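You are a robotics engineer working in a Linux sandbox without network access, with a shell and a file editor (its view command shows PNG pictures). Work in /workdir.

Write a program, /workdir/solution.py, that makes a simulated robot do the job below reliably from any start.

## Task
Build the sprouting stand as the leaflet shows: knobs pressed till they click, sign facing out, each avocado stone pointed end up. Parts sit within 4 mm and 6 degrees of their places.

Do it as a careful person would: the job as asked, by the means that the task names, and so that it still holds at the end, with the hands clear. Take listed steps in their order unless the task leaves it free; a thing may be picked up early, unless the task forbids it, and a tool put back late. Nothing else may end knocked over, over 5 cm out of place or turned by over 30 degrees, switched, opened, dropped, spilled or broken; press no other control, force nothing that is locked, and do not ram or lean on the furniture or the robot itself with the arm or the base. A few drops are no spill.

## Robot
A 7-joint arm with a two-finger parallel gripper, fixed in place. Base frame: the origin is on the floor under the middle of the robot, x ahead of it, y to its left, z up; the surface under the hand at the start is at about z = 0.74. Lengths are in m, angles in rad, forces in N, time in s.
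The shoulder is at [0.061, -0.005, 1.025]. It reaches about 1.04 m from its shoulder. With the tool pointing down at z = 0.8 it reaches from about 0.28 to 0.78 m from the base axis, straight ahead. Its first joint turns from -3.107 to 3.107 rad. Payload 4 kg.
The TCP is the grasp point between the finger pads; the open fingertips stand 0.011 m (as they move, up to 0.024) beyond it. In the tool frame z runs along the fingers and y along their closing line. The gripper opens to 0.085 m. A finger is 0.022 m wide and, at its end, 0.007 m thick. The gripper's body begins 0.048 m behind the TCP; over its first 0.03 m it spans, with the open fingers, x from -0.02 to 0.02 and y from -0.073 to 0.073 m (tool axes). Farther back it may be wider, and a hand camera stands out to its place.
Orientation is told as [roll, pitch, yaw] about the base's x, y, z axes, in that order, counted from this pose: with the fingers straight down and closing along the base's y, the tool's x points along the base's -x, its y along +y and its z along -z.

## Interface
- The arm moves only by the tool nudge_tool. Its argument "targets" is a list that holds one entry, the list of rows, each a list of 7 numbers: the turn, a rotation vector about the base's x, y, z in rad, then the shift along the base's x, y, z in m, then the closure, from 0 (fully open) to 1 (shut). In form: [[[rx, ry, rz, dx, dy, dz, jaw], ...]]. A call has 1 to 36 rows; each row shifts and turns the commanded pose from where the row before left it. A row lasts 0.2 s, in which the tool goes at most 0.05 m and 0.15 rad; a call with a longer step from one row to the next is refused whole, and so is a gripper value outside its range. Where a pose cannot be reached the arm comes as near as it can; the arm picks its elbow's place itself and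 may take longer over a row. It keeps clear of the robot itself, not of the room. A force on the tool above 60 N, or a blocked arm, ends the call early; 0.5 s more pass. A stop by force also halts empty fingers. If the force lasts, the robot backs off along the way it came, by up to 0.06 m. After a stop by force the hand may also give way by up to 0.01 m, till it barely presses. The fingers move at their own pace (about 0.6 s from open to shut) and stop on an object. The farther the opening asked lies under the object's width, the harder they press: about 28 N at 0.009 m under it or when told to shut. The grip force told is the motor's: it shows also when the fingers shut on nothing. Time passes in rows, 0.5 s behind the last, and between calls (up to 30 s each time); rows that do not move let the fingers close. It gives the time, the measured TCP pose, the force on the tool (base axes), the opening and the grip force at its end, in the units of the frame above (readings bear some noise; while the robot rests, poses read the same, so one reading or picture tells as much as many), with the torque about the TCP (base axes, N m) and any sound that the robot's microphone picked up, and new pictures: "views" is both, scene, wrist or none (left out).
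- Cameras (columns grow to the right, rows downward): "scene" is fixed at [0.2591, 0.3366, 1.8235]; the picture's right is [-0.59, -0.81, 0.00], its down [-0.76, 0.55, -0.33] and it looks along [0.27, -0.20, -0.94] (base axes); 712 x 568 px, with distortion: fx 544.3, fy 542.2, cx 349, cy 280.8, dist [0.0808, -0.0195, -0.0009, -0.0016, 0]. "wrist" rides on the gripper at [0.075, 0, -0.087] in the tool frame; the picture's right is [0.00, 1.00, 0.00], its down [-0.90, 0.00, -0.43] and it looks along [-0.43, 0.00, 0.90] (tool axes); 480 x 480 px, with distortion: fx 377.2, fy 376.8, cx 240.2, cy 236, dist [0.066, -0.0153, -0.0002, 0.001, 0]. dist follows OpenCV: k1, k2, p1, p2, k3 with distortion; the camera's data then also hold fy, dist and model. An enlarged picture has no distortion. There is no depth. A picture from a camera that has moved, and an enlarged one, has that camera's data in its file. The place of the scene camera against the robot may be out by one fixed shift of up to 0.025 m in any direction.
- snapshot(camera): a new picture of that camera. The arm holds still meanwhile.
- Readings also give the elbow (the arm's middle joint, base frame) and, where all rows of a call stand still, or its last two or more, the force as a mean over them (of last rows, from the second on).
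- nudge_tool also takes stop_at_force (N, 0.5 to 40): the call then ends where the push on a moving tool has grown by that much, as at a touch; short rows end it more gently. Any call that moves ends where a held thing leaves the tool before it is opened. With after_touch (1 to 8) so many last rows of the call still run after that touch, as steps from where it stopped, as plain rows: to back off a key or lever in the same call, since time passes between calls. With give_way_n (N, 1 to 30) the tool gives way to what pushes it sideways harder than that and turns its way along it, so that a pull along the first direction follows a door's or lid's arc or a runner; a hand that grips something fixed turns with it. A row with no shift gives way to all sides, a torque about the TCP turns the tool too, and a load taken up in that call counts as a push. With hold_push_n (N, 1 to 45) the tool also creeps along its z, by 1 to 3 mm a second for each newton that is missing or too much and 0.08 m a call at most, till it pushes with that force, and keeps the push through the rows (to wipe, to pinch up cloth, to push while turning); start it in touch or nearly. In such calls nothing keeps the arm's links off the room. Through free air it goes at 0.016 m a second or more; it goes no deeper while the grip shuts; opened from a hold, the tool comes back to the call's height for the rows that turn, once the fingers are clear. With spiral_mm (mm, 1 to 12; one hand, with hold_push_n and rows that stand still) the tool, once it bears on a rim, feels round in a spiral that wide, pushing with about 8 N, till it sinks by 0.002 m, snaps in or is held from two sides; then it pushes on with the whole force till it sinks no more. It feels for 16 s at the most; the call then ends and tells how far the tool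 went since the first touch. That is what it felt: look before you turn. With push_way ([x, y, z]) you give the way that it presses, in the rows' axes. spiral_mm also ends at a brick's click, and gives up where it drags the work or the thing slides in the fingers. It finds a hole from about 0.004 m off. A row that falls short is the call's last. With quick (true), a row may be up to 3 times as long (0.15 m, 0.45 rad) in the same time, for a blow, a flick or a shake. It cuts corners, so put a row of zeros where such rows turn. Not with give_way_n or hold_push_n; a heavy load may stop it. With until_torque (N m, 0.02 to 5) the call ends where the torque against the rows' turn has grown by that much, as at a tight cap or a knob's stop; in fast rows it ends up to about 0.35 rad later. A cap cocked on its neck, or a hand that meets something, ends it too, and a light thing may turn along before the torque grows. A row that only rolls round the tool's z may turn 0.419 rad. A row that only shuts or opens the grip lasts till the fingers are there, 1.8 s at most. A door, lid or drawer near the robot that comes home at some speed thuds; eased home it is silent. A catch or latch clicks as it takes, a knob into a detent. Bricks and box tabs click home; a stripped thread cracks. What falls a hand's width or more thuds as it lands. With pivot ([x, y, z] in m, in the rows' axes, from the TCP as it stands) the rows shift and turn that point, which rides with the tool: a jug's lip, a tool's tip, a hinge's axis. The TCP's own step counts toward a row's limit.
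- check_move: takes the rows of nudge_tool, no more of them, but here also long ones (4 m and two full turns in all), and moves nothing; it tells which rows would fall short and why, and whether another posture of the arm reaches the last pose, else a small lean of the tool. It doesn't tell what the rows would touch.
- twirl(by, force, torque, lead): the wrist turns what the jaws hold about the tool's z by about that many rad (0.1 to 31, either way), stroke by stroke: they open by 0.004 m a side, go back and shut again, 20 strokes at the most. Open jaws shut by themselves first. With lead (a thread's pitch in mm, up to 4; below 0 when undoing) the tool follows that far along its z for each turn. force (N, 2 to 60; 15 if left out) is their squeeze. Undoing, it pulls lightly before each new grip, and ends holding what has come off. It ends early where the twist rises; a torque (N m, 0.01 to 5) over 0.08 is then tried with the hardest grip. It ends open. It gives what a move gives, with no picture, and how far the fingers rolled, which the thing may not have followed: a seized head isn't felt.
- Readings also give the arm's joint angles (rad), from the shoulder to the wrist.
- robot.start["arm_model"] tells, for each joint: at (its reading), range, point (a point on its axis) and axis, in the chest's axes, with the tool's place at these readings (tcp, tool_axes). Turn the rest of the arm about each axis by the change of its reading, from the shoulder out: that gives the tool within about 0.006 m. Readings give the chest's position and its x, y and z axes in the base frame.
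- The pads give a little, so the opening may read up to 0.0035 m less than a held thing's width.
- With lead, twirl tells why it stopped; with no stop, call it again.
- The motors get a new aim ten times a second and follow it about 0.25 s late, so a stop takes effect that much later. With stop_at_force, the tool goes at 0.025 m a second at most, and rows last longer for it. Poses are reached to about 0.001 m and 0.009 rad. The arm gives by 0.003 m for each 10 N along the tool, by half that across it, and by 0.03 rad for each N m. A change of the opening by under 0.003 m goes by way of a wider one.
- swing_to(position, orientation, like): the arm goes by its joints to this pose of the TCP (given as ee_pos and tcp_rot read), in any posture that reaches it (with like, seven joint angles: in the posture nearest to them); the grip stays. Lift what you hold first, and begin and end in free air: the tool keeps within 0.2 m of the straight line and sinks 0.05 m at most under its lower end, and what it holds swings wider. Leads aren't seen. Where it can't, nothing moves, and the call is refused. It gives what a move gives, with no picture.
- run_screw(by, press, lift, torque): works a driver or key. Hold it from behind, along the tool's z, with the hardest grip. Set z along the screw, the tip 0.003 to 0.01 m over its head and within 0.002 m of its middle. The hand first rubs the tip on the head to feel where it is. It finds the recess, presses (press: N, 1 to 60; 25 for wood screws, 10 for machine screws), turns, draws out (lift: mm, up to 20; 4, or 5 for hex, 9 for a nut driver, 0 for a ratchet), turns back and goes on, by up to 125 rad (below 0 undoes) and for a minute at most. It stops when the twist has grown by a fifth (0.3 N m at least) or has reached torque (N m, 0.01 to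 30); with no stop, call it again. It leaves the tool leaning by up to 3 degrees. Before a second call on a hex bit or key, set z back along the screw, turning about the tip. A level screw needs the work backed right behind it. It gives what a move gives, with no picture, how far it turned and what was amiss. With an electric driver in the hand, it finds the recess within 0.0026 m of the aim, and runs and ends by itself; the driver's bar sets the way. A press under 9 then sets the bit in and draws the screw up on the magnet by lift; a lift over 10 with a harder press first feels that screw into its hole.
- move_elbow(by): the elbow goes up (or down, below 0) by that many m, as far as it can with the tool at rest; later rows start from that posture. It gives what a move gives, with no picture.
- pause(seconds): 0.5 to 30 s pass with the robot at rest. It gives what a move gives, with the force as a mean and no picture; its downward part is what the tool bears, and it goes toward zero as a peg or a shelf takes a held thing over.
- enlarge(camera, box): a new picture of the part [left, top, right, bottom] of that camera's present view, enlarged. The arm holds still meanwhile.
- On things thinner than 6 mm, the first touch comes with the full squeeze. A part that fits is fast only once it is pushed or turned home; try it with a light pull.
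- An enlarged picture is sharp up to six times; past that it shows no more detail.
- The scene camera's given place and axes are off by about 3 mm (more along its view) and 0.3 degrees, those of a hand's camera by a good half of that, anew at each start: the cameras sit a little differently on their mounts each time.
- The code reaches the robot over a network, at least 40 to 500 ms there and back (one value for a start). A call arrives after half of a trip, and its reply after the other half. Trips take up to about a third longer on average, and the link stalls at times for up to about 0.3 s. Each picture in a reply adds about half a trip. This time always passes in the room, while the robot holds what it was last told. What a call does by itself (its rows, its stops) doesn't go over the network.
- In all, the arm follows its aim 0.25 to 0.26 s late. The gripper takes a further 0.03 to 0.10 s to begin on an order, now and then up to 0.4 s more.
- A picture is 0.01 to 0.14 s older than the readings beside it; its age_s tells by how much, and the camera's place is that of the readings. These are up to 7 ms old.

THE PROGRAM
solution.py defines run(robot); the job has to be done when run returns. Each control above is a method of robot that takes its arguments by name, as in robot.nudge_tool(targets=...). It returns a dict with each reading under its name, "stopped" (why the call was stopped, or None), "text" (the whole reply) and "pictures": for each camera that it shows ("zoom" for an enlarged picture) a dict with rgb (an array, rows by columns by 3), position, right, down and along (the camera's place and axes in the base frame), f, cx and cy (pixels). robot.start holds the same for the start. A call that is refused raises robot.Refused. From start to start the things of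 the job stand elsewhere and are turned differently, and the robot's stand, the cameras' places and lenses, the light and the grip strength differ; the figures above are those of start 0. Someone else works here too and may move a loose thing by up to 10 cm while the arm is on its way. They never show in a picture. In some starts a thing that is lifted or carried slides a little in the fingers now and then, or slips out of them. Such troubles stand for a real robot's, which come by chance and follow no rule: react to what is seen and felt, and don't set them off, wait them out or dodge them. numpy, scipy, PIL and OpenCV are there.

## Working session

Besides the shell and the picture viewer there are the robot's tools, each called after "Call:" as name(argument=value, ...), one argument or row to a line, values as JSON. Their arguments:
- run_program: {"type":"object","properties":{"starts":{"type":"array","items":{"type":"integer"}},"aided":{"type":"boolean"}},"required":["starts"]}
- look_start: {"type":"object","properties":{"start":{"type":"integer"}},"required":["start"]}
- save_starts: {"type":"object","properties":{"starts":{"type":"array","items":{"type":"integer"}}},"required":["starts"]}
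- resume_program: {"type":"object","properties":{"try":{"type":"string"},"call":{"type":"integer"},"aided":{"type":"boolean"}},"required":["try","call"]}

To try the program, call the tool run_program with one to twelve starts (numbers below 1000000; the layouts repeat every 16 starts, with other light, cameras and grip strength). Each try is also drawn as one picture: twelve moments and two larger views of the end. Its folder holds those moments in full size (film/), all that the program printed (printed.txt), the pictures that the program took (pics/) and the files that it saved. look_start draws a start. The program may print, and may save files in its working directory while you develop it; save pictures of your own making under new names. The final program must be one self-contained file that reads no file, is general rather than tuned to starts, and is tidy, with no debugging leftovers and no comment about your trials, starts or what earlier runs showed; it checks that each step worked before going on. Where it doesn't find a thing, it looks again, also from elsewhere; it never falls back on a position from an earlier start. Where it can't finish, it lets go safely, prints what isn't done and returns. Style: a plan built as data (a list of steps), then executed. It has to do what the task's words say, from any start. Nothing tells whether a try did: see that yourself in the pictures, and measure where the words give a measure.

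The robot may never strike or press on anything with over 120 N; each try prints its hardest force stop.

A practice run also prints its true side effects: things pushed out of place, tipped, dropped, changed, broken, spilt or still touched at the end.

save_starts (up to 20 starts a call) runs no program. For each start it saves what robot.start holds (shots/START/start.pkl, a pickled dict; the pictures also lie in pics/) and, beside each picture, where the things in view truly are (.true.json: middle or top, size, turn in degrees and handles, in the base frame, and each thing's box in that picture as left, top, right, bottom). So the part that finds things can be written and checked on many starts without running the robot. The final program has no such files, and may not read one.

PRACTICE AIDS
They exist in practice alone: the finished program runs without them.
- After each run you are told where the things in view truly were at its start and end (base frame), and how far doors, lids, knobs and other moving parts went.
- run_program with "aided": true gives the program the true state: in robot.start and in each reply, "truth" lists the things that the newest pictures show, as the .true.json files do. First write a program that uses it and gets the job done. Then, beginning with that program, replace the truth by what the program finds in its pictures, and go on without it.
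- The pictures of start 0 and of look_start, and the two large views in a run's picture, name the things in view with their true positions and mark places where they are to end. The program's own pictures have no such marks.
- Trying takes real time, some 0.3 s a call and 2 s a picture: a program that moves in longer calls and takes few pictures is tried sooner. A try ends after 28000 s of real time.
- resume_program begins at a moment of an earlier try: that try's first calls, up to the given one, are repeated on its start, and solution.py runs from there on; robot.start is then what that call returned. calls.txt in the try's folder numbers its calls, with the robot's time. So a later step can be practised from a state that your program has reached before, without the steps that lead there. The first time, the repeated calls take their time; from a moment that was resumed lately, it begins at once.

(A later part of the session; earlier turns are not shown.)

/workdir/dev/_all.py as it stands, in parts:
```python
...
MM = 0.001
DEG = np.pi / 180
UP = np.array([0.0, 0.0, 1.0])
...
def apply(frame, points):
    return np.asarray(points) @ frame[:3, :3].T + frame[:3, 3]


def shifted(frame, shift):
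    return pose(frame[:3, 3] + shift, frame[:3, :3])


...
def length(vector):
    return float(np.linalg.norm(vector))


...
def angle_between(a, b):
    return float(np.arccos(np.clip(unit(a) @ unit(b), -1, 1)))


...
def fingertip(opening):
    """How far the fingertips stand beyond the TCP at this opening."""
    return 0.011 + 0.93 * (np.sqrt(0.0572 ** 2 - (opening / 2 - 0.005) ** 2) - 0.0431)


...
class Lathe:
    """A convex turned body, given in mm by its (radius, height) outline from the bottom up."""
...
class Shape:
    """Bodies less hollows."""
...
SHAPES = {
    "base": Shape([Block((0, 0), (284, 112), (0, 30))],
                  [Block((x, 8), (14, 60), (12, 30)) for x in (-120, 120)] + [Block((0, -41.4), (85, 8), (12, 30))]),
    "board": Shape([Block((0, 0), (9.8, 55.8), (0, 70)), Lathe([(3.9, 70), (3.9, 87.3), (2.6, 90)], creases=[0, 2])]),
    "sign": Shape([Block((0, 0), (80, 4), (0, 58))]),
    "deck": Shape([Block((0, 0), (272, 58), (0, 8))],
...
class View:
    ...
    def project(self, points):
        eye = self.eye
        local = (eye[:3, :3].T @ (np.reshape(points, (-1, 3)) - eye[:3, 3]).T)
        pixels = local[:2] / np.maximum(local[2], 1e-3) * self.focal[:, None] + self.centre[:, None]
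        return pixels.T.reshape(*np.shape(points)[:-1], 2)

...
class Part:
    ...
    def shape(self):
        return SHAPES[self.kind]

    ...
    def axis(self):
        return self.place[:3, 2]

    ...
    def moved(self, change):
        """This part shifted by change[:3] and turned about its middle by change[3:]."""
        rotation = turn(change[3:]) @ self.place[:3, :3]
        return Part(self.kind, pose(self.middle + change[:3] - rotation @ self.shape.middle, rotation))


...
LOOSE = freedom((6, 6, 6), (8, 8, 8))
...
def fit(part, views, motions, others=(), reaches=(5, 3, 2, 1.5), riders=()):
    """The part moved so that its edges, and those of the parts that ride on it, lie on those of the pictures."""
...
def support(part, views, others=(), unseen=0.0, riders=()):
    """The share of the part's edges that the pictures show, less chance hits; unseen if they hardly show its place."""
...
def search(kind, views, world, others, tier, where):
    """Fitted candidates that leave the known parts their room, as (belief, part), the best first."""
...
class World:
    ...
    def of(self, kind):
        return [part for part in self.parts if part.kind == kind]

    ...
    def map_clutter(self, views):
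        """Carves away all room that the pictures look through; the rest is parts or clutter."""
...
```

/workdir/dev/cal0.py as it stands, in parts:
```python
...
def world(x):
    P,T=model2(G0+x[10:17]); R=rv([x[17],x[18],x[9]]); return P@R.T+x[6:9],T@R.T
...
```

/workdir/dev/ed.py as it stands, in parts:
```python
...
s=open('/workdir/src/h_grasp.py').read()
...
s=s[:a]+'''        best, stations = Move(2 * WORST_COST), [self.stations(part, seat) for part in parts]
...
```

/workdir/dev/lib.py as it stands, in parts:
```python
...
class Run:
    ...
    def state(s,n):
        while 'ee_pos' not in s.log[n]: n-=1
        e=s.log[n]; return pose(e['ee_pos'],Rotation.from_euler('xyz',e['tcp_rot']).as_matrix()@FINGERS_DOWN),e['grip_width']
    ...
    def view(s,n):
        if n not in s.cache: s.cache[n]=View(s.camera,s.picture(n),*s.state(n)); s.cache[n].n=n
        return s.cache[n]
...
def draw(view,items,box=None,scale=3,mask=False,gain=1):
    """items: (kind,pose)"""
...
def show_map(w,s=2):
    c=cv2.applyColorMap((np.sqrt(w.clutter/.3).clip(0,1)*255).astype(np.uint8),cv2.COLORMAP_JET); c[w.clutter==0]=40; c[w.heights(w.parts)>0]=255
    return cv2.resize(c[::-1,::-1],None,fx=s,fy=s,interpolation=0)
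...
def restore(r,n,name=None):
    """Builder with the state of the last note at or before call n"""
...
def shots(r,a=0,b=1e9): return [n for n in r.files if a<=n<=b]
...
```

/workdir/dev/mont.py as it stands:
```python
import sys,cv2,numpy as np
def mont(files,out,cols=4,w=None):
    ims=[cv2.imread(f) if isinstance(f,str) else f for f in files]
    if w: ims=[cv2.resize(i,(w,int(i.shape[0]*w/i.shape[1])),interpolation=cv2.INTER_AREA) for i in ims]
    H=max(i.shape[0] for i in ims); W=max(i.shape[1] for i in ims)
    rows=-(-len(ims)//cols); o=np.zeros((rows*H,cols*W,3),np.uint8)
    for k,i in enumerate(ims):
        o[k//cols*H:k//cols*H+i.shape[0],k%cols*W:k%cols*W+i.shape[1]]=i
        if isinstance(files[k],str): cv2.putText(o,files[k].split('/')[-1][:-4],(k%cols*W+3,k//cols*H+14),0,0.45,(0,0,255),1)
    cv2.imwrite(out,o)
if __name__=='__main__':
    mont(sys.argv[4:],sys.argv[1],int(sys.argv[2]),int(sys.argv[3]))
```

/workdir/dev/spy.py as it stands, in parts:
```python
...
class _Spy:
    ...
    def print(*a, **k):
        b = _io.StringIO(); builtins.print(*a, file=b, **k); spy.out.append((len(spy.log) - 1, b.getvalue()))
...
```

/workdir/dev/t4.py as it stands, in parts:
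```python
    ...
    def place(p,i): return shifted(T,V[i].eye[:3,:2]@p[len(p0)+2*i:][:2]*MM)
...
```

```bash
cd /workdir && export OMP_NUM_THREADS=1 OPENBLAS_NUM_THREADS=1 && python dev/calls.py 022_start57 186 210 knob | cut -c1-190 | grep -v "support" ; python dev/calls.py 022_start57 464 474 stone | cut -c1-190| grep -v "support"; grep -E "^\[(47[5-9]|4[89].|5[01].)\]" runs/022_start57/out.txt | grep -v support | cut -c1-170
```

```text
186 snaps | [316 148 916] y150 t2
187 nudge5 stop_=6 t378 [316.  153.8 871.2] F[-0.7  1.5 -0.1] w18.6   | [315 150 899] y150 t2
188 nudge3 t379 [316.  153.7 871.4] F[-0.3  0.4  0.8] w18.6   | [315 150 899] y150 t2
189 nudge3 t380 [316.1 153.9 872.2] F[-0.8  0.9 -0.6] w18.6   | [315 150 900] y150 t2
190 nudge8 stop_=6 t382 [316.5 153.7 864.5] F[0.4 0.1 0.8] w18.6 in row 5: the force on the tool changed by a  | [315 150 892] y150 t2
191 nudge5 stop_=12 t383 [317.3 153.8 864.1] F[-0.8  0.4  1.8] w18.6 in row 3: the force on the tool changed by a  | [316 150 892] y150 t2
192 nudge5 stop_=20 t385 [317.3 154.  863.8] F[ 0.  -0.9  3.5] w18.6 in row 4: the force on the tool changed by a  | [316 150 892] y150 t2
193 nudge4 t386 [315.9 153.5 887.7] F[-0.6 -0.3  0.1] w18.6   | [315 149 915] y150 t1
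194 snaps | [315 149 915] y150 t1
195 nudge5 stop_=6 t389 [318.8 153.4 872.6] F[-0.1  0.6 -0.3] w18.6   | [318 149 900] y150 t1
196 nudge3 t390 [319.2 153.  871.5] F[-0.8 -0.4 -0.1] w18.6   | [318 149 899] y150 t2
197 nudge8 stop_=6 t392 [319.6 153.5 863.5] F[ 0.  -0.1  0.6] w18.6 in row 5: the force on the tool changed by a  | [319 150 891] y150 t2
198 nudge5 stop_=12 t393 [320.  153.2 862.4] F[-1.   1.   0.3] w18.6 in row 4: the force on the tool changed by a  | [318 149 890] y150 t1
199 nudge5 stop_=20 t395 [320.1 153.6 858.6] F[ 0.3  0.4 -0.5] w18.6 in row 5: the force on the tool changed by a  | [317 150 886] y150 t2
200 nudge2 t401 [319.1 153.2 860.6] F[-0.1 -2.3  5.4] w31.5   | [321 149 861] y124 t67
201 nudge5 t403 [318.7 153.1 910.6] F[ 0.9 -0.4  0.5] w29.6   | [332   0 751] y-149 t88
202 nudge13 t406 [319.3 153.6 909.1] F[-0.2 -1.1  0.3] w29.6   | [330   0 751] y-153 t90
203 nudge12 t409 [319.3 152.5 904.2] F[-0.3 -0.7 -0.3] w29.6   | [330   0 751] y-153 t90
204 nudge2 t411 [319.3 152.5 904.1] F[ 0.2 -0.1  0.4] w0.1   | [330   0 751] y-153 t90
205 nudge16 stop_=12 t415 [320.  152.7 865.7] F[ 0.4 -0.1  1.5] w0.1 in row 16: the force on the tool changed by   | [330   0 751] y-153 t90
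206 nudge3 stop_=25 t416 [320.5 152.7 865.6] F[ 0.  -1.7 17.6] w0.1   | [330   0 751] y-153 t90
207 nudge4 t418 [318.5 152.6 924.1] F[-0.3  0.1  0.3] w0.1   | [330   0 751] y-153 t90
208 nudge3 t419 [318.6 152.7 923.8] F[ 0.  -0.8  0.3] w49.5   | [330   0 751] y-153 t90
209 snaps | [330   0 751] y-153 t90
210 nudge3 t421 [318.7 152.8 990. ] F[0.3 0.5 0.1] w49.5   | [330   0 751] y-153 t90
464 nudge10 t897 [540.7 312.1 848.7] F[ 0.1 -0.5 -0.2] w53.6   | [541 311 767] y-121 t0
465 nudge3 t898 [541.  311.5 837.5] F[ 0.   0.2 -0.5] w53.6   | [541 311 767] y-121 t0
466 snaps | [541 311 767] y-121 t0
467 nudge2 t899 [540.1 310.4 817.7] F[-0.3  0.5  0.3] w53.6   | [541 311 767] y-121 t0
468 nudge3 t901 [541.  311.2 818.9] F[-0.2 -0.6 -0.3] w53.6   | [541 311 767] y-121 t0
469 nudge7 stop_=5 t903 [541.7 311.9 787. ] F[ 0.  -0.2 -0.1] w53.6   | [541 311 767] y-121 t0
470 nudge3 t904 [540.5 311.  786.3] F[ 0.2  0.5 -0.5] w53.6   | [541 311 767] y-121 t0
471 nudge2 t906 [540.6 311.1 786.3] F[ 0.1 -0.6 -0.2] w36.7   | [541 311 767] y-121 t0
472 nudge3 t907 [540.6 311.1 811.3] F[ 0.3 -0.4 -0.3] w25.6   | [540 310 767] y-121 t3
473 nudge7 t908 [540.9 311.4 812.4] F[1.4 1.3 1.1] w25.6 in row 1: the held thing left the tool; the   | [540 310 767] y-121 t3
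474 nudge2 t909 [540.5 310.8 811.5] F[-1.1 -0.1  0.4] w84.8   | [540 310 767] y-121 t3
[501] review [v481 v483 v485..]
[501]   relocate base(433.2,128.6,754.8 y-8.1 t0.0) [v481 v483 v485..] -> True base(433.2,128.7,754.8 y-8.3 t0.0) 3.2s
[501] find_all [v481 v483 v485..] # False [board(315.5,153.5,796.8 y-8.1 t0.0) board(315.5,153.5,805.8 y-8.1 t0.0) board(315.5,153.5,814.8 y-8.1 t0.0)..]
[501]    search stone 0 0.55@540,310,768t0 0.20@521,-414,767t0 1.4s
[501] examine stone(539.8,310.2,767.8 y-0.0 t0.0) False
[508]    search stone 0 0.59@540,310,768t0 0.8s
[508]    search stone 1 0.56@540,310,768t4 3.1s
[508]    search stone 2 0.57@540,310,768t6 5.7s
[508] work_on left stone
[508] pick_up Move(1.9 stone(540.0,310.0,767.6 y0.0 t0.0) w38 lean0)
[510]   relocate stone(540.0,310.0,767.6 y0.0 t0.0) [v510] [] -> True stone(540.1,309.7,768.1 y0.0 t0.0) 0.1s
[515] insert left stone [-72.   8. 118.]
[518]   relocate base(433.2,128.7,754.8 y-8.3 t0.0) [v518] [stone(362.4,147.2,914.6 y-158.6 t0.3)] -> True base(433.8,128.9,754.8 y-8.1 t0.0) 0.5s
[518]   aim_at left stone [363.7 147.  857.8] v518 -> [365.3 146.7 857.8]  0.0s
```

```bash
cd /workdir && export OMP_NUM_THREADS=1 OPENBLAS_NUM_THREADS=1 && python dev/calls.py 022_start57 172 186 knob | cut -c1-190 ; cd dev; cat > q11.py <<'EOF'
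from lib import *
rows=[]
for d in sorted(glob.glob('/workdir/runs/0[12]*/log.pkl')):
    n=d.split('/')[-2]
    if int(n[:3])<14: continue
    r=Run(n); L=r.log; picks=[k for k,t in r.out if t.startswith('pick_up') and 'stone(' in t and 't0.0' in t]
    for k in picks:
        c=[m for m in range(k+1,min(k+16,len(L)-2)) if 'grip_width' in L[m] and 'grip_width' in L[m-1] and L[m]['grip_width']<.042<L[m-1]['grip_width'] and L[m]['grasp_force']>3]
        if not c or not L[c[0]].get('truth'): continue
        m=c[0]; T,o=r.state(m); tip=apply(T,[0,0,fingertip(o)]); t=min((x for x in L[m-1]['truth'] if x['name'].endswith('stone')),key=lambda x:length(tip-x['centre']),default=None)
        if not t: continue
        rows.append((round((tip[2]-t['centre'][2])*1e3+23,1),round(angle_between(-T[:3,2],UP)/DEG),round(o*1e3,1),round(L[m+1]['grip_width']*1e3,1),round(L[m]['grasp_force']),round(t['size'][0]*1e3,1),n[-2:]))
for x in sorted(rows): print('%.1f/l%d/%.1f>%.1f/F%d/%s#%s'%x,end='  ')
EOF
timeout 500 python -u q11.py
```

```text
172 nudge3 t357 [318.2 154.9 872.3] F[-1.4 -0.2  0.5] w18.6   | [317 151 900] y150 t3
173 nudge3 t358 [317.4 154.2 871.2] F[-0.3 -0.1  0.8] w18.6   | [316 150 899] y150 t3
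174 nudge3 t359 [318.1 154.9 872.1] F[ 0.4 -0.6 -0.2] w18.6   | [317 151 900] y150 t3
175 nudge8 stop_=6 t361 [318.1 154.9 864. ] F[-0.9 -0.6  1.4] w18.6 in row 5: the force on the tool changed by a  | [317 151 892] y150 t3
176 nudge5 stop_=12 t362 [318.1 154.7 864. ] F[-0.1  0.2  1.9] w18.6 in row 4: the force on the tool changed by a  | [317 151 892] y150 t3
177 nudge5 stop_=20 t364 [318.4 154.4 864.1] F[-0.5 -0.8  1.4] w18.6 in row 4: the force on the tool changed by a  | [317 150 892] y150 t3
178 nudge4 t365 [317.4 154.9 887.6] F[-0.7 -0.1 -0.3] w18.6   | [317 151 915] y150 t2
179 snaps | [317 151 915] y150 t2
180 nudge5 stop_=6 t368 [317.7 152.3 871.9] F[0.7 0.  0.3] w18.6   | [317 148 900] y150 t2
181 nudge3 t369 [317.8 152.3 872. ] F[-0.3 -0.6  0.7] w18.6   | [317 148 900] y150 t2
182 nudge8 stop_=6 t371 [318.7 151.7 863.6] F[ 0.  -0.4  0.4] w18.6 in row 5: the force on the tool changed by a  | [318 147 891] y150 t2
183 nudge5 stop_=12 t372 [318.5 151.9 863.5] F[ 0.6  0.8 -0.1] w18.6 in row 4: the force on the tool changed by a  | [318 148 891] y150 t2
184 nudge5 stop_=20 t374 [318.9 151.9 863.1] F[-0.2 -0.4  0.1] w18.6 in row 4: the force on the tool changed by a  | [318 148 891] y150 t2
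185 nudge4 t375 [316.6 152.1 888. ] F[-0.1  0.4 -1.1] w18.6   | [316 148 916] y150 t2
186 snaps | [316 148 916] y150 t2
17.3/l0/37.2>37.2/F33/38.0#58  17.6/l0/36.5>36.5/F35/38.0#35  17.6/l0/37.5>37.5/F24/38.0#39  17.7/l0/37.1>37.1/F33/38.0#58  17.8/l0/36.4>36.4/F31/38.0#58  17.8/l0/37.0>37.0/F32/38.0#58  17.8/l0/37.8>37.8/F40/38.0#43  18.1/l0/37.7>37.7/F30/38.0#41  18.3/l0/36.4>36.4/F26/38.0#29  18.5/l0/37.1>37.1/F35/38.0#57  18.6/l0/36.8>36.8/F32/38.0#45  18.6/l0/37.1>37.1/F21/38.0#59  18.7/l0/36.3>36.3/F40/38.0#61  18.7/l0/36.7>36.7/F32/38.0#56  18.7/l0/37.1>37.1/F39/38.0#43  19.0/l0/36.1>36.1/F24/38.0#29  19.1/l0/36.2>36.2/F30/38.0#54  19.1/l0/36.9>36.9/F27/38.0#29  19.2/l0/37.5>37.5/F35/38.0#35  19.3/l0/36.5>36.5/F29/38.0#54  19.3/l0/36.5>36.5/F31/38.0#45  19.4/l0/35.8>35.8/F20/38.0#59  19.4/l0/36.1>36.1/F30/38.0#45  19.4/l0/36.8>36.8/F32/38.0#45  19.5/l0/37.2>37.2/F22/38.0#60  19.6/l0/36.6>36.6/F39/38.0#37  19.7/l0/36.7>25.6/F36/38.0#57  19.8/l0/36.5>36.5/F39/38.0#61  19.8/l0/36.6>36.6/F20/38.0#60  19.9/l26/36.8>36.8/F39/38.0#43  20.0/l0/36.3>35.6/F30/38.0#56  20.0/l0/36.8>36.8/F29/38.0#41  20.0/l1/36.2>36.2/F33/38.0#53  20.0/l26/37.0>26.1/F31/38.0#58  20.1/l0/36.6>36.6/F31/38.0#53  20.2/l0/36.5>36.5/F40/38.0#61  20.6/l0/36.4>36.4/F32/38.0#57  20.9/l0/36.2>36.2/F21/38.0#28  21.0/l26/37.3>37.3/F30/38.0#58  21.2/l20/36.5>36.5/F34/38.0#57  21.5/l15/36.3>36.3/F30/38.0#54  21.7/l26/36.8>36.8/F31/38.0#56  21.9/l0/35.9>35.9/F20/38.0#28  22.1/l26/36.8>36.8/F34/38.0#35  22.5/l26/37.1>37.1/F21/38.0#59  22.6/l32/37.1>37.1/F24/38.0#39  23.0/l20/36.1>36.1/F27/38.0#41  23.1/l20/36.2>36.2/F21/38.0#28  23.6/l20/35.9>35.9/F18/38.0#60  23.7/l26/37.2>37.2/F23/38.0#39  25.6/l20/35.6>35.6/F30/38.0#53  
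```

```bash
cd /workdir && export OMP_NUM_THREADS=1 OPENBLAS_NUM_THREADS=1 && python dev/calls.py 022_start57 140 166 knob | cut -c1-190 
```

```text
140 nudge2 t305 [436.8 136.1 845. ] F[-0.8 -0.3  0. ] w65.7   | [375 -65 750] y0 t0
141 nudge5 t307 [436.2 135.8 894.2] F[0.1 0.7 0. ] w65.7   | [375 -65 750] y0 t0
142 snaps | [375 -65 750] y0 t0
143 nudge11 t311 [537.6  46.2 894.4] F[-0.7  0.   0.3] w37.9   | [607 -73 750] y-37 t0
144 nudge10 t314 [606.7 -72.  841.7] F[0.  0.3 0.7] w37.9   | [607 -73 750] y-37 t0
145 move_ t315 [606.7 -71.9 841.8] F[-0.8  0.   0.1] w37.9   | [607 -73 750] y-37 t0
146 nudge3 t316 [606.  -72.6 817.1] F[-0.5  0.5 -0.1] w37.9   | [607 -73 750] y-37 t0
147 snaps | [607 -73 750] y-37 t0
148 nudge2 t318 [606.3 -72.1 798.9] F[ 0.7 -0.1  0.6] w37.9   | [607 -73 750] y-37 t0
149 nudge3 t319 [606.9 -72.7 799.3] F[ 0.1 -0.2  0. ] w37.9   | [607 -73 750] y-37 t0
150 nudge7 stop_=5 t321 [606.4 -72.8 766.5] F[ 0.  -0.3  0. ] w37.9   | [607 -73 750] y-37 t0
151 nudge2 t322 [606.4 -72.6 766.7] F[ 1.   0.6 -0.1] w21.7   | [607 -72 751] y-38 t0
152 nudge3 t324 [606.7 -73.3 790.9] F[-0.4 -0.6 -0.2] w21.7   | [607 -73 775] y-38 t0
153 nudge17 t328 [476.   85.1 877.7] F[-0.3  0.2 -0.8] w18.6   | [472  86 906] y48 t6
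154 nudge17 t332 [316.3 151.6 888.3] F[ 0.3  0.  -0.6] w18.6   | [316 147 916] y149 t6
155 snaps | [316 147 916] y149 t6
156 nudge5 stop_=6 t334 [317.1 152.  872.6] F[ 0.1 -0.3  0.2] w18.6   | [317 147 900] y149 t5
157 nudge3 t336 [317.7 152.9 872.4] F[-0.3  0.  -0.6] w18.6   | [318 148 900] y149 t5
158 nudge8 stop_=6 t337 [318.1 152.6 864.2] F[ 0.7 -0.4  0.6] w18.6 in row 5: the force on the tool changed by a  | [318 148 892] y149 t5
159 nudge5 stop_=12 t339 [318.2 152.9 864.3] F[ 0.3 -0.7  0.4] w18.6 in row 3: the force on the tool changed by a  | [318 149 892] y150 t5
160 nudge5 stop_=20 t340 [319.2 152.8 863.7] F[-0.3 -0.2 -0.1] w18.6 in row 4: the force on the tool changed by a  | [318 149 892] y150 t4
161 nudge4 t342 [315.6 152.4 889.3] F[-0.4 -0.4 -0.2] w18.6   | [315 148 917] y150 t4
162 snaps | [315 148 917] y150 t4
163 nudge5 stop_=6 t344 [316.1 152.4 872.6] F[-0.2  0.   0.5] w18.6   | [315 148 900] y150 t4
164 nudge3 t346 [317.9 152.9 872.8] F[ 0.3 -0.5  0. ] w18.6   | [317 149 901] y150 t4
165 nudge8 stop_=6 t347 [318.4 153.5 863.9] F[-0.1  0.5 -0.7] w18.6 in row 5: the force on the tool changed by a  | [318 149 892] y150 t4
166 nudge5 stop_=12 t349 [318.5 153.3 863.9] F[ 1.3  0.4 -0.5] w18.6 in row 3: the force on the tool changed by a  | [318 149 892] y150 t3
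```

```bash
cd /workdir/dev && export OMP_NUM_THREADS=1 OPENBLAS_NUM_THREADS=1 && grep -E "^\[(155|162|186)\]   load" ../runs/022_start57/out.txt; cat > q12.py <<'EOF'
from lib import *
import re,collections
D=collections.defaultdict(list); S=collections.defaultdict(list)
for d in sorted(glob.glob('/workdir/runs/0[12]*/log.pkl')):
    n=d.split('/')[-2]
    if int(n[:3])<14: continue
    r=Run(n); L=r.log; kind=None
    for k,t in r.out:
        if t.startswith('pick_up'): kind=re.search(r' (\w+)\(',t[12:]).group(1); k0=k
        if t.startswith('  load'):
            m=k
            while L[m].get('grasp_force',9)>3 and m>k0 and not (L[m]['call']=='nudge_tool' and L[m].get('grip_width',0)<L[m-1].get('grip_width',0)-.004): m-=1
            D[kind].append((round((L[k]['grip_width']-L[m]['grip_width'])*1e3,1),n[1:3]+n[-2:],k)); S[kind].append((float(t.split()[-1]),n[1:3]+n[-2:],k))
for k in D:
    print(k,len(D[k]),'dopen',sorted({x[:2] for x in D[k] if abs(x[0])>.8})); s=sorted(S[k]); print('   support',s[:9],'median',s[len(s)//2][0])
EOF
timeout 500 python -u q12.py | tr -d "'"
```

```text
[155]   load knob(316.2,151.3,871.7 y-97.9 t0.3) shift [-0.1  0.  -0.1] turn [-0.  0. -0.] support 0.11
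[162]   load knob(315.6,151.8,873.2 y-97.7 t0.1) shift [-0.3  0.  -0.5] turn [ 0. -0.  0.] support 0.14
[186]   load knob(316.4,151.3,872.3 y-97.5 t0.3) shift [-0.2  0.1 -0.2] turn [0. 0. 0.] support 0.15Traceback (most recent call last):
  File "/workdir/dev/q12.py", line 13, in <module>
    D[kind].append((round((L[k]['grip_width']-L[m]['grip_width'])*1e3,1),n[1:3]+n[-2:],k)); S[kind].append((float(t.split()[-1]),n[1:3]+n[-2:],k))
                           ~~~~^^^^^^^^^^^^^^
KeyError: 'grip_width'
```

```bash
cd /workdir && export OMP_NUM_THREADS=1 OPENBLAS_NUM_THREADS=1 && python dev/calls.py 022_start59 218 228 beaker | cut -c1-170; grep -E "^\[(2[5-9].|3..|4[0-6].)\]" runs/022_start59/out.txt | grep -v -E "  support|relocate base|find_all|review|survey|aim_at" | cut -c1-170
```

```text
218 nudge9 t447 [870.1 -83.4 879.2] F[-0.1 -0.4  0.1] w60.1   | [874 -87 786] y74 t0
219 snaps | [874 -87 786] y74 t0
220 nudge2 t448 [869.7 -82.2 860.4] F[ 1.2  0.5 -1.8] w60.1   | [874 -87 786] y74 t0
221 nudge3 t450 [870.3 -86.2 860.3] F[0.2 0.  0.5] w60.1   | [874 -87 786] y74 t0
222 nudge7 stop_=5 t452 [870.3 -86.8 827.6] F[ 0.   0.1 -0.3] w60.1   | [874 -87 786] y74 t0
223 nudge3 t453 [870.3 -85.7 827.2] F[-0.5 -0.9 -0.8] w60.1   | [874 -87 786] y74 t0
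224 nudge2 t454 [870.4 -85.9 828.3] F[-0.6 -0.1 -0.6] w44.2   | [874 -87 786] y74 t0
225 nudge3 t456 [870.1 -85.9 852.4] F[-0.7 -0.7 -0.4] w44.2   | [873 -87 810] y74 t0
226 nudge9 t458 [ 841.7  -85.4 1073.2] F[0.7 0.1 0. ] w44.2   | [ 845  -86 1031] y74 t0
227 nudge23 t461 [ 764.4   63.4 1145.4] F[-1.1  3.8  1.5] w31.8 in row 9: the held thing left the tool; the  thud | [ 902 -103  762] y76 t90
228 nudge1 t462 [ 765.4   58.2 1148. ] F[-0.4  0.1 -0.2] w31.8   | [ 893 -138  762] y-104 t90
[254]    search beaker 0 0.13@716,-31,786t0 0.13@672,371,786t0 0.11@715,164,786t0 0.11@916,-148,786t0 0.11@707,241,786t0 3.6s
[254]    search beaker 1 0.37@893,-146,763t93 0.29@701,179,771t88 0.28@657,175,759t88 0.22@701,300,754t88 0.16@457,-40,757t95 32.4s
[254] examine beaker(892.5,-145.7,763.4 y-14.6 t92.9) False
[262]    search beaker 0 0.10@892,-128,786t0 0.9s
[262]    search beaker 1 0.32@892,-145,763t92 0.13@926,-168,761t88 5.0s
[262]    search beaker 2 0.32@892,-145,763t92 0.14@878,-139,802t144 0.13@926,-168,761t88 11.8s
[262] work_on right beaker
[262] pick_up Move(4.8 beaker(891.5,-145.5,763.8 y-14.6 t92.9) w44 lean56)
[266]   relocate beaker(891.5,-145.5,763.8 y-14.6 t92.9) [v266] [] -> True beaker(891.7,-145.2,763.8 y-14.1 t92.9) 2.9s
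[272] insert right beaker [72.  8. 30.]
[276]   load beaker(496.1,190.8,892.2 y-60.2 t0.1) shift [ 0.3 -0.2  8.4] turn [-0.  -0.2  0. ] support 0.16
[284]   load beaker(500.2,185.9,895.6 y-60.8 t0.1) shift [ 0.  -0.2 -0.1] turn [ 0.  0. -0.] support 0.19
[289]   load beaker(500.3,186.0,896.5 y-60.3 t0.5) shift [ 0.1  0.  -0.1] turn [ 0. -0. -0.] support 0.17
[294]   load beaker(499.8,186.2,896.3 y-60.8 t0.0) shift [ 0.  -0.  -0.2] turn [ 0.  -0.1 -0. ] support 0.17
[302]   load beaker(498.7,188.8,891.2 y-60.3 t0.2) shift [-1.   0.2  7. ] turn [-0.   0.2  0. ] support 0.21
[308]   load beaker(498.6,184.3,896.0 y-60.3 t0.1) shift [ 0.1  0.1 -0.5] turn [ 0.  0. -0.] support 0.22
[312] right beaker: it does not go in
[312] free_hand 
[312] set_down [ 936.5 -155.7  766.2]
[316]   load beaker(889.4,-144.7,799.0 y86.4 t92.7) shift [ 0.1 -0.  -0.3] turn [-0.   0.1  0. ] support 0.17
[352] work_on right beaker
[352] pick_up Move(5.0 beaker(890.8,-140.2,764.1 y90.2 t93.2) w44 lean56)
[356]   relocate beaker(890.8,-140.2,764.1 y90.2 t93.2) [v356] [] -> True beaker(889.4,-140.0,764.1 y90.4 t93.2) 2.9s
[363] insert right beaker [72.  8. 30.]
[368]   load beaker(499.0,186.1,895.1 y-61.1 t0.3) shift [0.2 0.4 0.4] turn [ 0. -0. -0.] support 0.06
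[373]   load beaker(500.7,183.8,887.8 y-60.5 t0.9) shift [-8.   0.1  3.5] turn [ 0.  -0.8 -0. ] support 0.20
[381]   load beaker(500.5,184.3,885.4 y-61.0 t1.2) shift [-8.9  0.4  4.5] turn [ 0.  -0.8 -0. ] support 0.18
[389]   load beaker(500.8,184.2,886.3 y-60.6 t0.7) shift [-9.3  0.1  3.7] turn [ 0.  -0.9 -0. ] support 0.16
[398] right beaker: the beaker is not in its seat
[398] free_hand 
[426]    search beaker 0 0.14@471,-40,786t0 0.13@710,220,786t0 0.12@712,-36,786t0 0.11@644,326,786t0 0.11@661,160,786t0 3.9s
[426]    search beaker 1 0.38@498,285,763t90 0.31@701,180,771t89 0.28@657,175,758t88 0.21@701,301,754t89 0.20@540,271,759t91 36.8s
[426] examine beaker(498.4,285.0,763.3 y-107.7 t89.7) False
[433]    search beaker 0 0.09@489,260,786t0 0.07@465,302,786t0 0.05@509,318,786t0 1.0s
[433]    search beaker 1 0.43@498,286,762t90 0.19@524,275,789t89 5.2s
[433]    search beaker 2 0.43@498,286,762t90 0.19@524,275,789t89 0.10@469,283,803t107 14.0s
[433] work_on right beaker
[433] pick_up Move(5.1 beaker(498.4,285.5,762.4 y-108.0 t89.8) w44 lean-92)
[437]   relocate beaker(498.4,285.5,762.4 y-108.0 t89.8) [v437] [] -> True beaker(498.2,285.4,762.4 y-108.1 t89.8) 0.1s
[444] set_down [573.  270.2 761.7]
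[448]   load beaker(550.2,307.9,796.7 y-91.3 t90.2) shift [0.1 0.2 0.2] turn [-0.   0.6 -0. ] support 0.39
[453] examine beaker(549.7,310.6,761.8 y-91.3 t90.2)
[460]    search beaker 0 0.09@571,281,786t0 0.07@543,336,786t0 1.0s
[460]    search beaker 1 0.46@553,312,762t90 0.09@571,345,776t88 5.4s
[460]    search beaker 2 0.46@553,312,762t90 0.11@552,308,804t144 13.8s
[460] work_on right beaker
[460] pick_up Move(3.3 beaker(553.3,312.3,762.3 y119.1 t89.9) w44 lean-38)
[464]   relocate beaker(553.3,312.3,762.3 y119.1 t89.9) [v464] [] -> True beaker(553.6,312.0,762.3 y119.2 t89.9) 0.1s
```

```bash
cd /workdir/dev && export OMP_NUM_THREADS=1 OPENBLAS_NUM_THREADS=1 && sed -i "s/D\[kind\].append((round((L\[k\]\['grip_width'\]-L\[m\]\['grip_width'\])/D[kind].append((round((r.state(k)[1]-r.state(m)[1])/" q12.py && timeout 500 python -u q12.py | tr -d "'" | cut -c1-700; cd ..; python dev/calls.py 022_start59 266 283 beaker | cut -c1-150 | grep -v "^ "; python dev/calls.py 022_start59 356 398 beaker | cut -c1-150 | grep -v "^ " | awk 'NR<9 || NR%4==0'
```

```text
board 76 dopen []
   support [(0.21, 1953, 77), (0.22, 1953, 75), (0.24, 1953, 82), (0.25, 1953, 79), (0.31, 1953, 151), (0.39, 1429, 60), (0.41, 1432, 67), (0.41, 1432, 103), (0.41, 1956, 74)] median 0.49
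sign 30 dopen []
   support [(0.53, 1536, 160), (0.53, 2160, 115), (0.56, 1542, 99), (0.57, 1539, 120), (0.58, 1542, 252), (0.58, 2261, 104), (0.59, 1428, 101), (0.59, 2158, 105), (0.61, 1539, 129)] median 0.64
deck 27 dopen [(-1.1, 1851)]
   support [(0.61, 2259, 129), (0.61, 2261, 131), (0.62, 1540, 109), (0.63, 1543, 137), (0.63, 1851, 141), (0.63, 1953, 202), (0.63, 2159, 132), (0.64, 1537, 115), (0.64, 1954, 125)] median 0.66
knob 90 dopen [(-3.1, 2257), (-3.0, 1851)]
   support [(0.07, 2257, 194), (0.1, 1852, 479), (0.11, 2257, 155), (0.11, 2257, 169), (0.12, 2257, 179), (0.14, 2257, 162), (0.15, 2257, 186), (0.16, 1852, 475), (0.17, 1851, 231)] median 0.4
beaker 78 dopen []
   support [(0.06, 2259, 368), (0.16, 2259, 276), (0.16, 2259, 389), (0.17, 2259, 289), (0.17, 2259, 294), (0.17, 2259, 316), (0.18, 2259, 381), (0.19, 2259, 284), (0.2, 2259, 373)] median 0.38
collar 58 dopen [(-0.9, 2160)]
   support [(0.17, 1956, 306), (0.25, 2258, 246), (0.52, 1537, 245), (0.52, 2261, 319), (0.56, 1535, 256), (0.57, 1429, 350), (0.57, 1851, 735), (0.58, 1543, 272), (0.58, 1745, 714)] median 0.62
stone 85 dopen [(-0.9, 2160)]
   support [(0.13, 1953, 488), (0.14, 1953, 490), (0.16, 1953, 546), (0.16, 1953, 612), (0.17, 1953, 705), (0.18, 1953, 449), (0.18, 1953, 486), (0.2, 1953, 679), (0.21, 1953, 515)] median 0.6
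266 snaps | [ 891 -145  762] y-104 t90
267 nudge2 t576 [ 855.4 -121.8  814.1] F[-0.4 -0.3  0.8] w60.2   | [ 891 -145  762] y-104 t90
268 nudge3 t578 [ 854.7 -121.7  813.6] F[0.1 0.1 0.5] w60.2   | [ 891 -145  762] y-104 t90
269 nudge9 stop_=5 t580 [ 851.1 -132.3  770.1] F[0.6 0.1 0.4] w60.2   | [ 891 -145  762] y-104 t90
270 nudge3 t582 [ 852.1 -132.7  772.5] F[ 0.6  0.1 -0.1] w60.2   | [ 891 -145  762] y-104 t90
271 nudge2 t583 [ 851.7 -132.8  771.8] F[ 0.3  1.2 -0.7] w43.6   | [ 891 -145  762] y-104 t90
272 nudge3 t584 [ 852.3 -133.7  798. ] F[ 0.1 -0.5  0.1] w43.6   | [ 892 -146  788] y-104 t90
273 nudge13 t588 [581.2 -30.8 864.4] F[-0.1  0.8 -0.6] w44.2   | [587 -42 813] y-160 t147
274 nudge12 t591 [504.9 176.5 958.1] F[-0.2  0.3 -0.4] w44.2   | [492 201 912] y168 t170
275 nudge3 t592 [505.  175.5 937.9] F[-0.1  0.7 -1.2] w44.2   | [492 200 892] y168 t169
276 snaps | [492 200 892] y168 t169
277 nudge4 stop_=6 t594 [509.3 170.9 925.7] F[ 0.1 -0.2  0.3] w44.2   | [497 195 880] y168 t169
278 nudge3 t596 [508.7 169.5 925.7] F[ 0.1 -0.6 -1.1] w44.2   | [496 194 880] y168 t169
279 nudge3 t597 [508.6 169.5 925.6] F[ 0.6  0.  -1.3] w44.2   | [496 194 880] y168 t169
280 nudge3 t598 [508.9 170.6 925.5] F[-0.7 -0.5  0.1] w44.2   | [496 195 880] y168 t169
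281 nudge3 t600 [508.9 170.6 925.6] F[-0.6  0.4 -0.1] w44.2   | [497 195 880] y168 t169
282 nudge24 stop_=6 t601 [510.1 168.9 921.9] F[ 0.9 -0.8  1.6] w44.2 in row 4: the force on the tool changed by a  | [498 194 876] y168 t169
283 nudge4 t602 [509.  170.7 941.3] F[-0.2 -0.3 -0.3] w44.2   | [497 195 896] y168 t169
356 snaps | [ 890 -140  762] y-102 t90
357 nudge2 t730 [ 850.6 -118.2  813.7] F[-0.5 -0.7  0.1] w60.9   | [ 890 -140  762] y-102 t90
358 nudge3 t731 [ 852.1 -117.7  813.6] F[-0.5  0.7  0.4] w60.9   | [ 890 -140  762] y-102 t90
359 nudge3 t732 [ 851.4 -117.7  814.8] F[-1.   0.   0.5] w60.9   | [ 890 -140  762] y-102 t90
360 nudge9 stop_=5 t735 [ 848.4 -128.2  773.1] F[0.  0.4 1. ] w59.9   | [ 890 -140  762] y-102 t90
361 nudge3 t736 [ 849.4 -129.   772.2] F[ 0.  -0.4 -0.4] w59.9   | [ 890 -140  762] y-102 t90
362 nudge2 t737 [ 849.5 -129.   772.4] F[-0.2  0.2  0.2] w43.5   | [ 890 -140  762] y-102 t90
363 nudge3 t739 [ 848.4 -129.6  798.3] F[ 0.5  0.6 -0.2] w43.5   | [ 888 -145  773] y-107 t97
367 nudge3 t748 [504.3 176.1 935.9] F[-0.8  0.4  0.3] w43.5   | [491 201 896] y170 t169
371 nudge24 stop_=6 t754 [504.9 174.4 917.6] F[-0.3 -0.2  0.9] w43.5 in row 4: the force on the tool changed by a  | [492 199 877] y171 t169
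375 nudge3 t759 [504.1 177.  928.9] F[ 0.6  0.1 -0.6] w43.5   | [491 202 889] y171 t168
379 nudge24 stop_=6 t765 [504.1 176.4 917.7] F[0.1 0.5 1.3] w43.5 in row 7: the force on the tool changed by a  | [491 202 878] y171 t168
383 nudge3 t770 [503.8 176.4 938.7] F[-0.9  0.3  0.2] w43.5   | [490 202 899] y171 t167
387 nudge24 stop_=6 t776 [503.5 178.2 917.6] F[0.2 0.1 1.4] w43.5 in row 10: the force on the tool changed by   | [489 204 878] y171 t167
391 nudge3 t782 [504.5 174.6 948.5] F[ 0.5  0.1 -0.7] w43.5   | [490 201 909] y171 t167
395 nudge24 stop_=6 t789 [504.5 176.  917.1] F[ 0.9 -1.1  0.7] w43.5 in row 13: the force on the tool changed by   | [490 202 878] y171 t167
```

```bash
cd /workdir/dev && export OMP_NUM_THREADS=1 OPENBLAS_NUM_THREADS=1 && rm -f o.png && cat > t38.py <<'EOF'
from lib import *
r=Run('022_start59'); b=restore(r,218,'pick_up'); w=b.world
ns=shots(r,0,60); print(ns)
first=[x for x in r.notes if x[0]=='work_on'][0]; now=w.parts; w.parts=[Part(k,p.copy()) for k,p,_ in first[2]['parts']]
w.map_clutter([r.view(n) for n in ns[:16]]); m=show_map(w,2)
ims=[]
for n in (266,276,368):
    b=restore(r,n+1 if n==266 else n,'relocate' if n==266 else 'measure_load'); v=r.view(n)
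    T=[p for p in b.world.of('beaker') if not p.step][0].place if n==266 else v.tool@b.pilot.load.place
    ims.append(draw(v,[('beaker',T)],(0,0,480,480),1))
top=np.hstack(ims); bot=np.zeros((350,1440,3),np.uint8); bot[:m.shape[0],:m.shape[1]]=m[:350]
s=cv2.imread('/workdir/runs/022_start59/pics/000_scene.png'); s=cv2.resize(s,(439,350)); bot[:,520:959]=s
cv2.imwrite('o.png',np.vstack([top,bot]))
EOF
timeout 300 python -u t38.py
```

```text
[3, 5, 7, 9, 12, 14, 16, 18, 20, 22, 24, 26, 28, 31, 34, 39, 41, 43, 47, 52, 55]
```

View /workdir/dev/o.png

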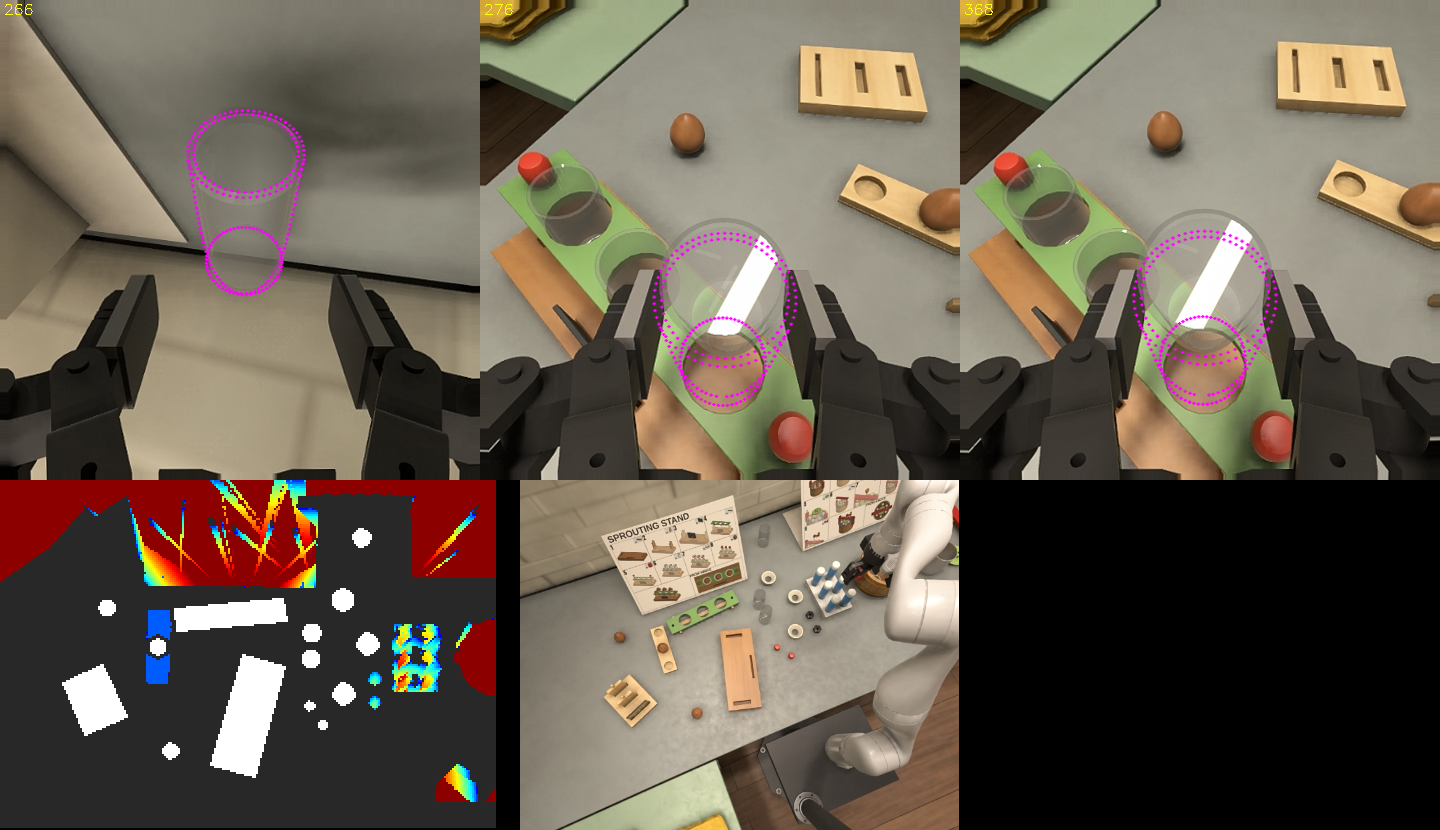

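```bash
cd /workdir/dev && export OMP_NUM_THREADS=1 OPENBLAS_NUM_THREADS=1 && cat > q13.py <<'EOF'
from lib import *
import re,collections
D=collections.defaultdict(list)
for d in sorted(glob.glob('/workdir/runs/'+sys.argv[1]+'/log.pkl')):
    n=d.split('/')[-2]; r=Run(n); L=r.log
    for name,k,st,txt in r.notes:
        if name!='insert': continue
        z=L[k]['ee_pos'][2]; z0=z-.025; top=z; m=k+1
        while L[m]['call']!='snapshot' and m<len(L)-1:
            if L[m]['call']=='nudge_tool': top=max(top,(L[m-1].get('ee_pos',[0,0,z])[2]+np.cumsum(np.array(L[m]['kw']['targets'][0])[:,5])).max())
            m+=1
        D[st['load'][0]].append(round((top-z0)*100))
for k in D: print(k,sorted(D[k]))
EOF
timeout 300 python -u q13.py '0[12][1259]*'; cd ..; python dev/calls.py 022_start59 394 399 beaker | cut -c1-170; cd dev; rm -f o.png; cat > t39.py <<'EOF'
from lib import *
r=Run('022_start59'); rows=[]
for a,z in ((254,262),(426,433),(453,460)):
    b=restore(r,z,'work_on'); p=[p for p in b.world.of('beaker') if not p.step][0]; row=[]
    for n in shots(r,a+1,z):
        v=r.view(n); u=v.project(p.hull); c=(u.min(0)+u.max(0))/2; h=np.ptp(u,axis=0).max()*.6
        im=draw(v,[],(*(c-h),*(c+h)),160/h); im=np.clip((im.astype(float)-im.mean())*2.5+128,0,255).astype(np.uint8); im=cv2.resize(im,(320,320))
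        t=(v.project(apply(p.place,[0,0,.092]))-(c-h))*160/h; cv2.circle(im,tuple(int(x) for x in t),3,(0,0,255),-1); row.append(im)
    rows.append(np.hstack(row))
cv2.imwrite('o.png',np.vstack(rows))
EOF
timeout 200 python -u t39.py
```

```text
394 nudge3 t785 [504.9 175.5 948.2] F[0.4 0.  0.1] w43.5   | [491 202 909] y171 t167
395 nudge24 stop_=6 t789 [504.5 176.  917.1] F[ 0.9 -1.1  0.7] w43.5 in row 13: the force on the tool changed by   | [490 202 878] y171 t167
396 nudge2 t790 [504.6 176.  917. ] F[ 0.   0.  -0.1] w51.5  thud | [431 206 816] y56 t0
397 nudge5 t792 [505.7 176.3 967.6] F[ 0.4  0.8 -1.1] w51.5   | [431 206 816] y56 t0
398 snaps | [431 206 816] y56 t0
399 nudge1 t793 [505.  175.1 988.5] F[-0.5 -0.6  0.6] w51.5   | [431 206 816] y56 t0Traceback (most recent call last):
  File "/workdir/dev/q13.py", line 6, in <module>
    for name,k,st,txt in r.notes:
        ^^^^^^^^^^^^^
ValueError: not enough values to unpack (expected 4, got 2)
```

View /workdir/dev/o.png

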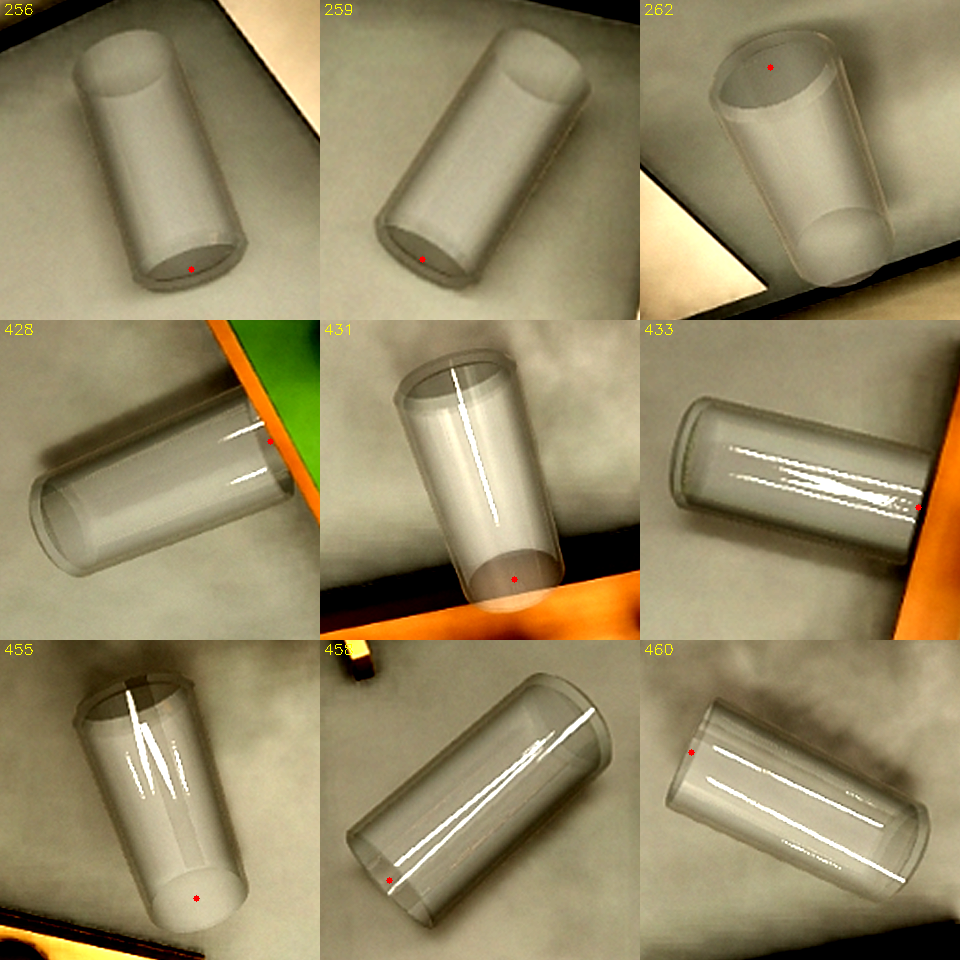

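```bash
cd /workdir/dev && export OMP_NUM_THREADS=1 OPENBLAS_NUM_THREADS=1 && timeout 300 python -u q13.py '0[12][59]*'; timeout 300 python -u q13.py '02[12]*'; cat > t40.py <<'EOF'
from lib import *
import _all
def lying():
    for d in sorted(glob.glob('/workdir/runs/01[78]*/log.pkl')+glob.glob('/workdir/runs/022*/log.pkl')):
        r=Run(d.split('/')[-2])
        for i,(name,k,st,txt) in enumerate(r.notes):
            if name=='examine' and txt.startswith('beaker'):
                nx=[x for x in r.notes[i+1:] if x[0] in('work_on','examine','survey','free_hand')][0]
                P=[Part(a,p.copy()) for a,p,s in nx[2]['parts']]; new=[p for p in P if p.kind=='beaker' and abs(p.axis[2])<.5]
                if new and len(nx[2]['parts'])>len(st['parts']):
                    r.camera.mount,r.camera.grey=st['mount'],st['grey']
                    yield r.d[-11:]+':%d'%k,new[-1],[r.view(n) for n in shots(r,k+1,nx[1])[:3]],[p for p in P if p is not new[-1]]
O3=[(20.5,0),(21.8,3),(21.8,92)]; rim=Lathe([(19.55,91.9),(19.55,92)],creases=[1])
VAR={'now':SHAPES['beaker'],'012':Shape([Lathe(O3,creases=[0,1,2])],clear=True),'012+rim':Shape([Lathe(O3,creases=[0,1,2]),rim],clear=True),
 '012+floor':Shape([Lathe(O3,creases=[0,1,2]),Lathe([(19.55,3),(19.55,3.1)],creases=[1])],clear=True),
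 '012+f6':Shape([Lathe(O3,creases=[0,1,2]),Lathe([(19.55,6),(19.55,6.1)],creases=[1])],clear=True)}
if __name__=='__main__':
  rows=[]
  for tag,p,V,O in lying():
    o=tag+' '
    for k,s in VAR.items():
        SHAPES['beaker']=s; res=[]
        for q in (p,p.moved(np.r_[0,0,0,np.pi*p.place[:3,0]])):
            res.append(max(support(fit(Part('beaker',shifted(q.place,q.axis*d*MM)),V,LOOSE,O,(3,2,1.5)),V,O) for d in(-3,-1.5,0,1.5,3)))
        o+=f' {k}:{res[0]:.2f}/{res[1]:.2f}'
    SHAPES['beaker']=VAR['now']; print(o)
    v=V[0]; u=v.project(p.hull); c=(u.min(0)+u.max(0))/2; h=np.ptp(u,axis=0).max()*.6
    im=draw(v,[],(*(c-h),*(c+h)),100/h); im=np.clip((im.astype(float)-im.mean())*2.5+128,0,255).astype(np.uint8); im=cv2.resize(im,(200,200))
    t=(v.project(apply(p.place,[0,0,.092]))-(c-h))*100/h; cv2.circle(im,tuple(int(x) for x in t),3,(0,0,255),-1); rows.append(im)
  rows+=[0*rows[0]]*(-len(rows)%6); cv2.imwrite('o.png',np.vstack([np.hstack(rows[i:i+6]) for i in range(0,len(rows),6)]))
EOF
rm -f o.png; timeout 500 python -u t40.py
```

```text
board [4, 4, 5, 7, 7, 7, 7, 7, 7, 7, 8, 8, 8, 11, 11, 11, 11, 15, 16, 18, 20, 26, 30, 31, 31]
sign [5, 5, 7, 7, 8, 8, 8, 10, 13, 18, 18, 20]
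deck [24, 25, 26, 26, 26, 30, 30, 30, 30, 32, 32]
knob [12, 12, 12, 12, 12, 12, 12, 12, 12, 12, 12, 12, 12, 12, 12, 12, 12, 12, 12, 13, 21]
beaker [11, 11, 11, 11, 13, 13, 13, 13, 13, 13, 13, 13, 13, 13, 13, 13, 13, 13, 14, 14, 14, 14, 14, 19, 21, 26, 31, 32]
collar [4, 14, 14, 14, 14, 14, 14, 15, 15, 15, 15, 15, 15, 15, 15, 15, 15, 16, 16, 16, 25, 27, 31, 31, 31, 31]
stone [4, 4, 4, 4, 4, 4, 4, 4, 4, 4, 4, 4, 4, 4, 4, 5, 5, 6, 15, 15, 15, 15, 15, 15, 15, 15, 15, 16, 16, 18, 18, 18, 19, 20, 20, 25, 29, 31, 31, 31]
board [5, 6, 7, 7, 7, 7, 7, 8, 8, 11, 11, 11, 11, 11]
sign [4, 5, 7, 8, 11, 11, 12]
deck [11, 25, 25, 26, 26, 30, 30]
knob [12, 12, 12, 12, 12, 12, 12, 12, 12, 12, 12, 12, 12, 12, 31]
beaker [11, 12, 13, 13, 13, 13, 13, 13, 13, 14, 14, 14, 14, 14, 14, 17, 17, 18, 19, 19, 32]
collar [14, 14, 14, 14, 14, 14, 15, 15, 15, 15, 15, 15, 16, 28, 31, 31, 31, 32]
stone [15, 15, 15, 15, 15, 15, 15, 16, 16, 16, 16, 16, 16, 17, 18, 18, 18]
018_start50:275  now:0.40/0.33 012:0.38/0.34 012+rim:0.36/0.30 012+floor:0.33/0.34 012+f6:0.37/0.29
018_start51:498  now:0.37/0.32 012:0.34/0.31 012+rim:0.32/0.27 012+floor:0.30/0.30 012+f6:0.36/0.28
022_start59:254  now:0.32/0.31 012:0.32/0.34 012+rim:0.32/0.30 012+floor:0.32/0.28 012+f6:0.28/0.33
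022_start59:426  now:0.43/0.37 012:0.41/0.42 012+rim:0.39/0.36 012+floor:0.36/0.41 012+f6:0.41/0.37
022_start59:453  now:0.46/0.40 012:0.40/0.39 012+rim:0.39/0.33 012+floor:0.34/0.39 012+f6:0.41/0.32
```

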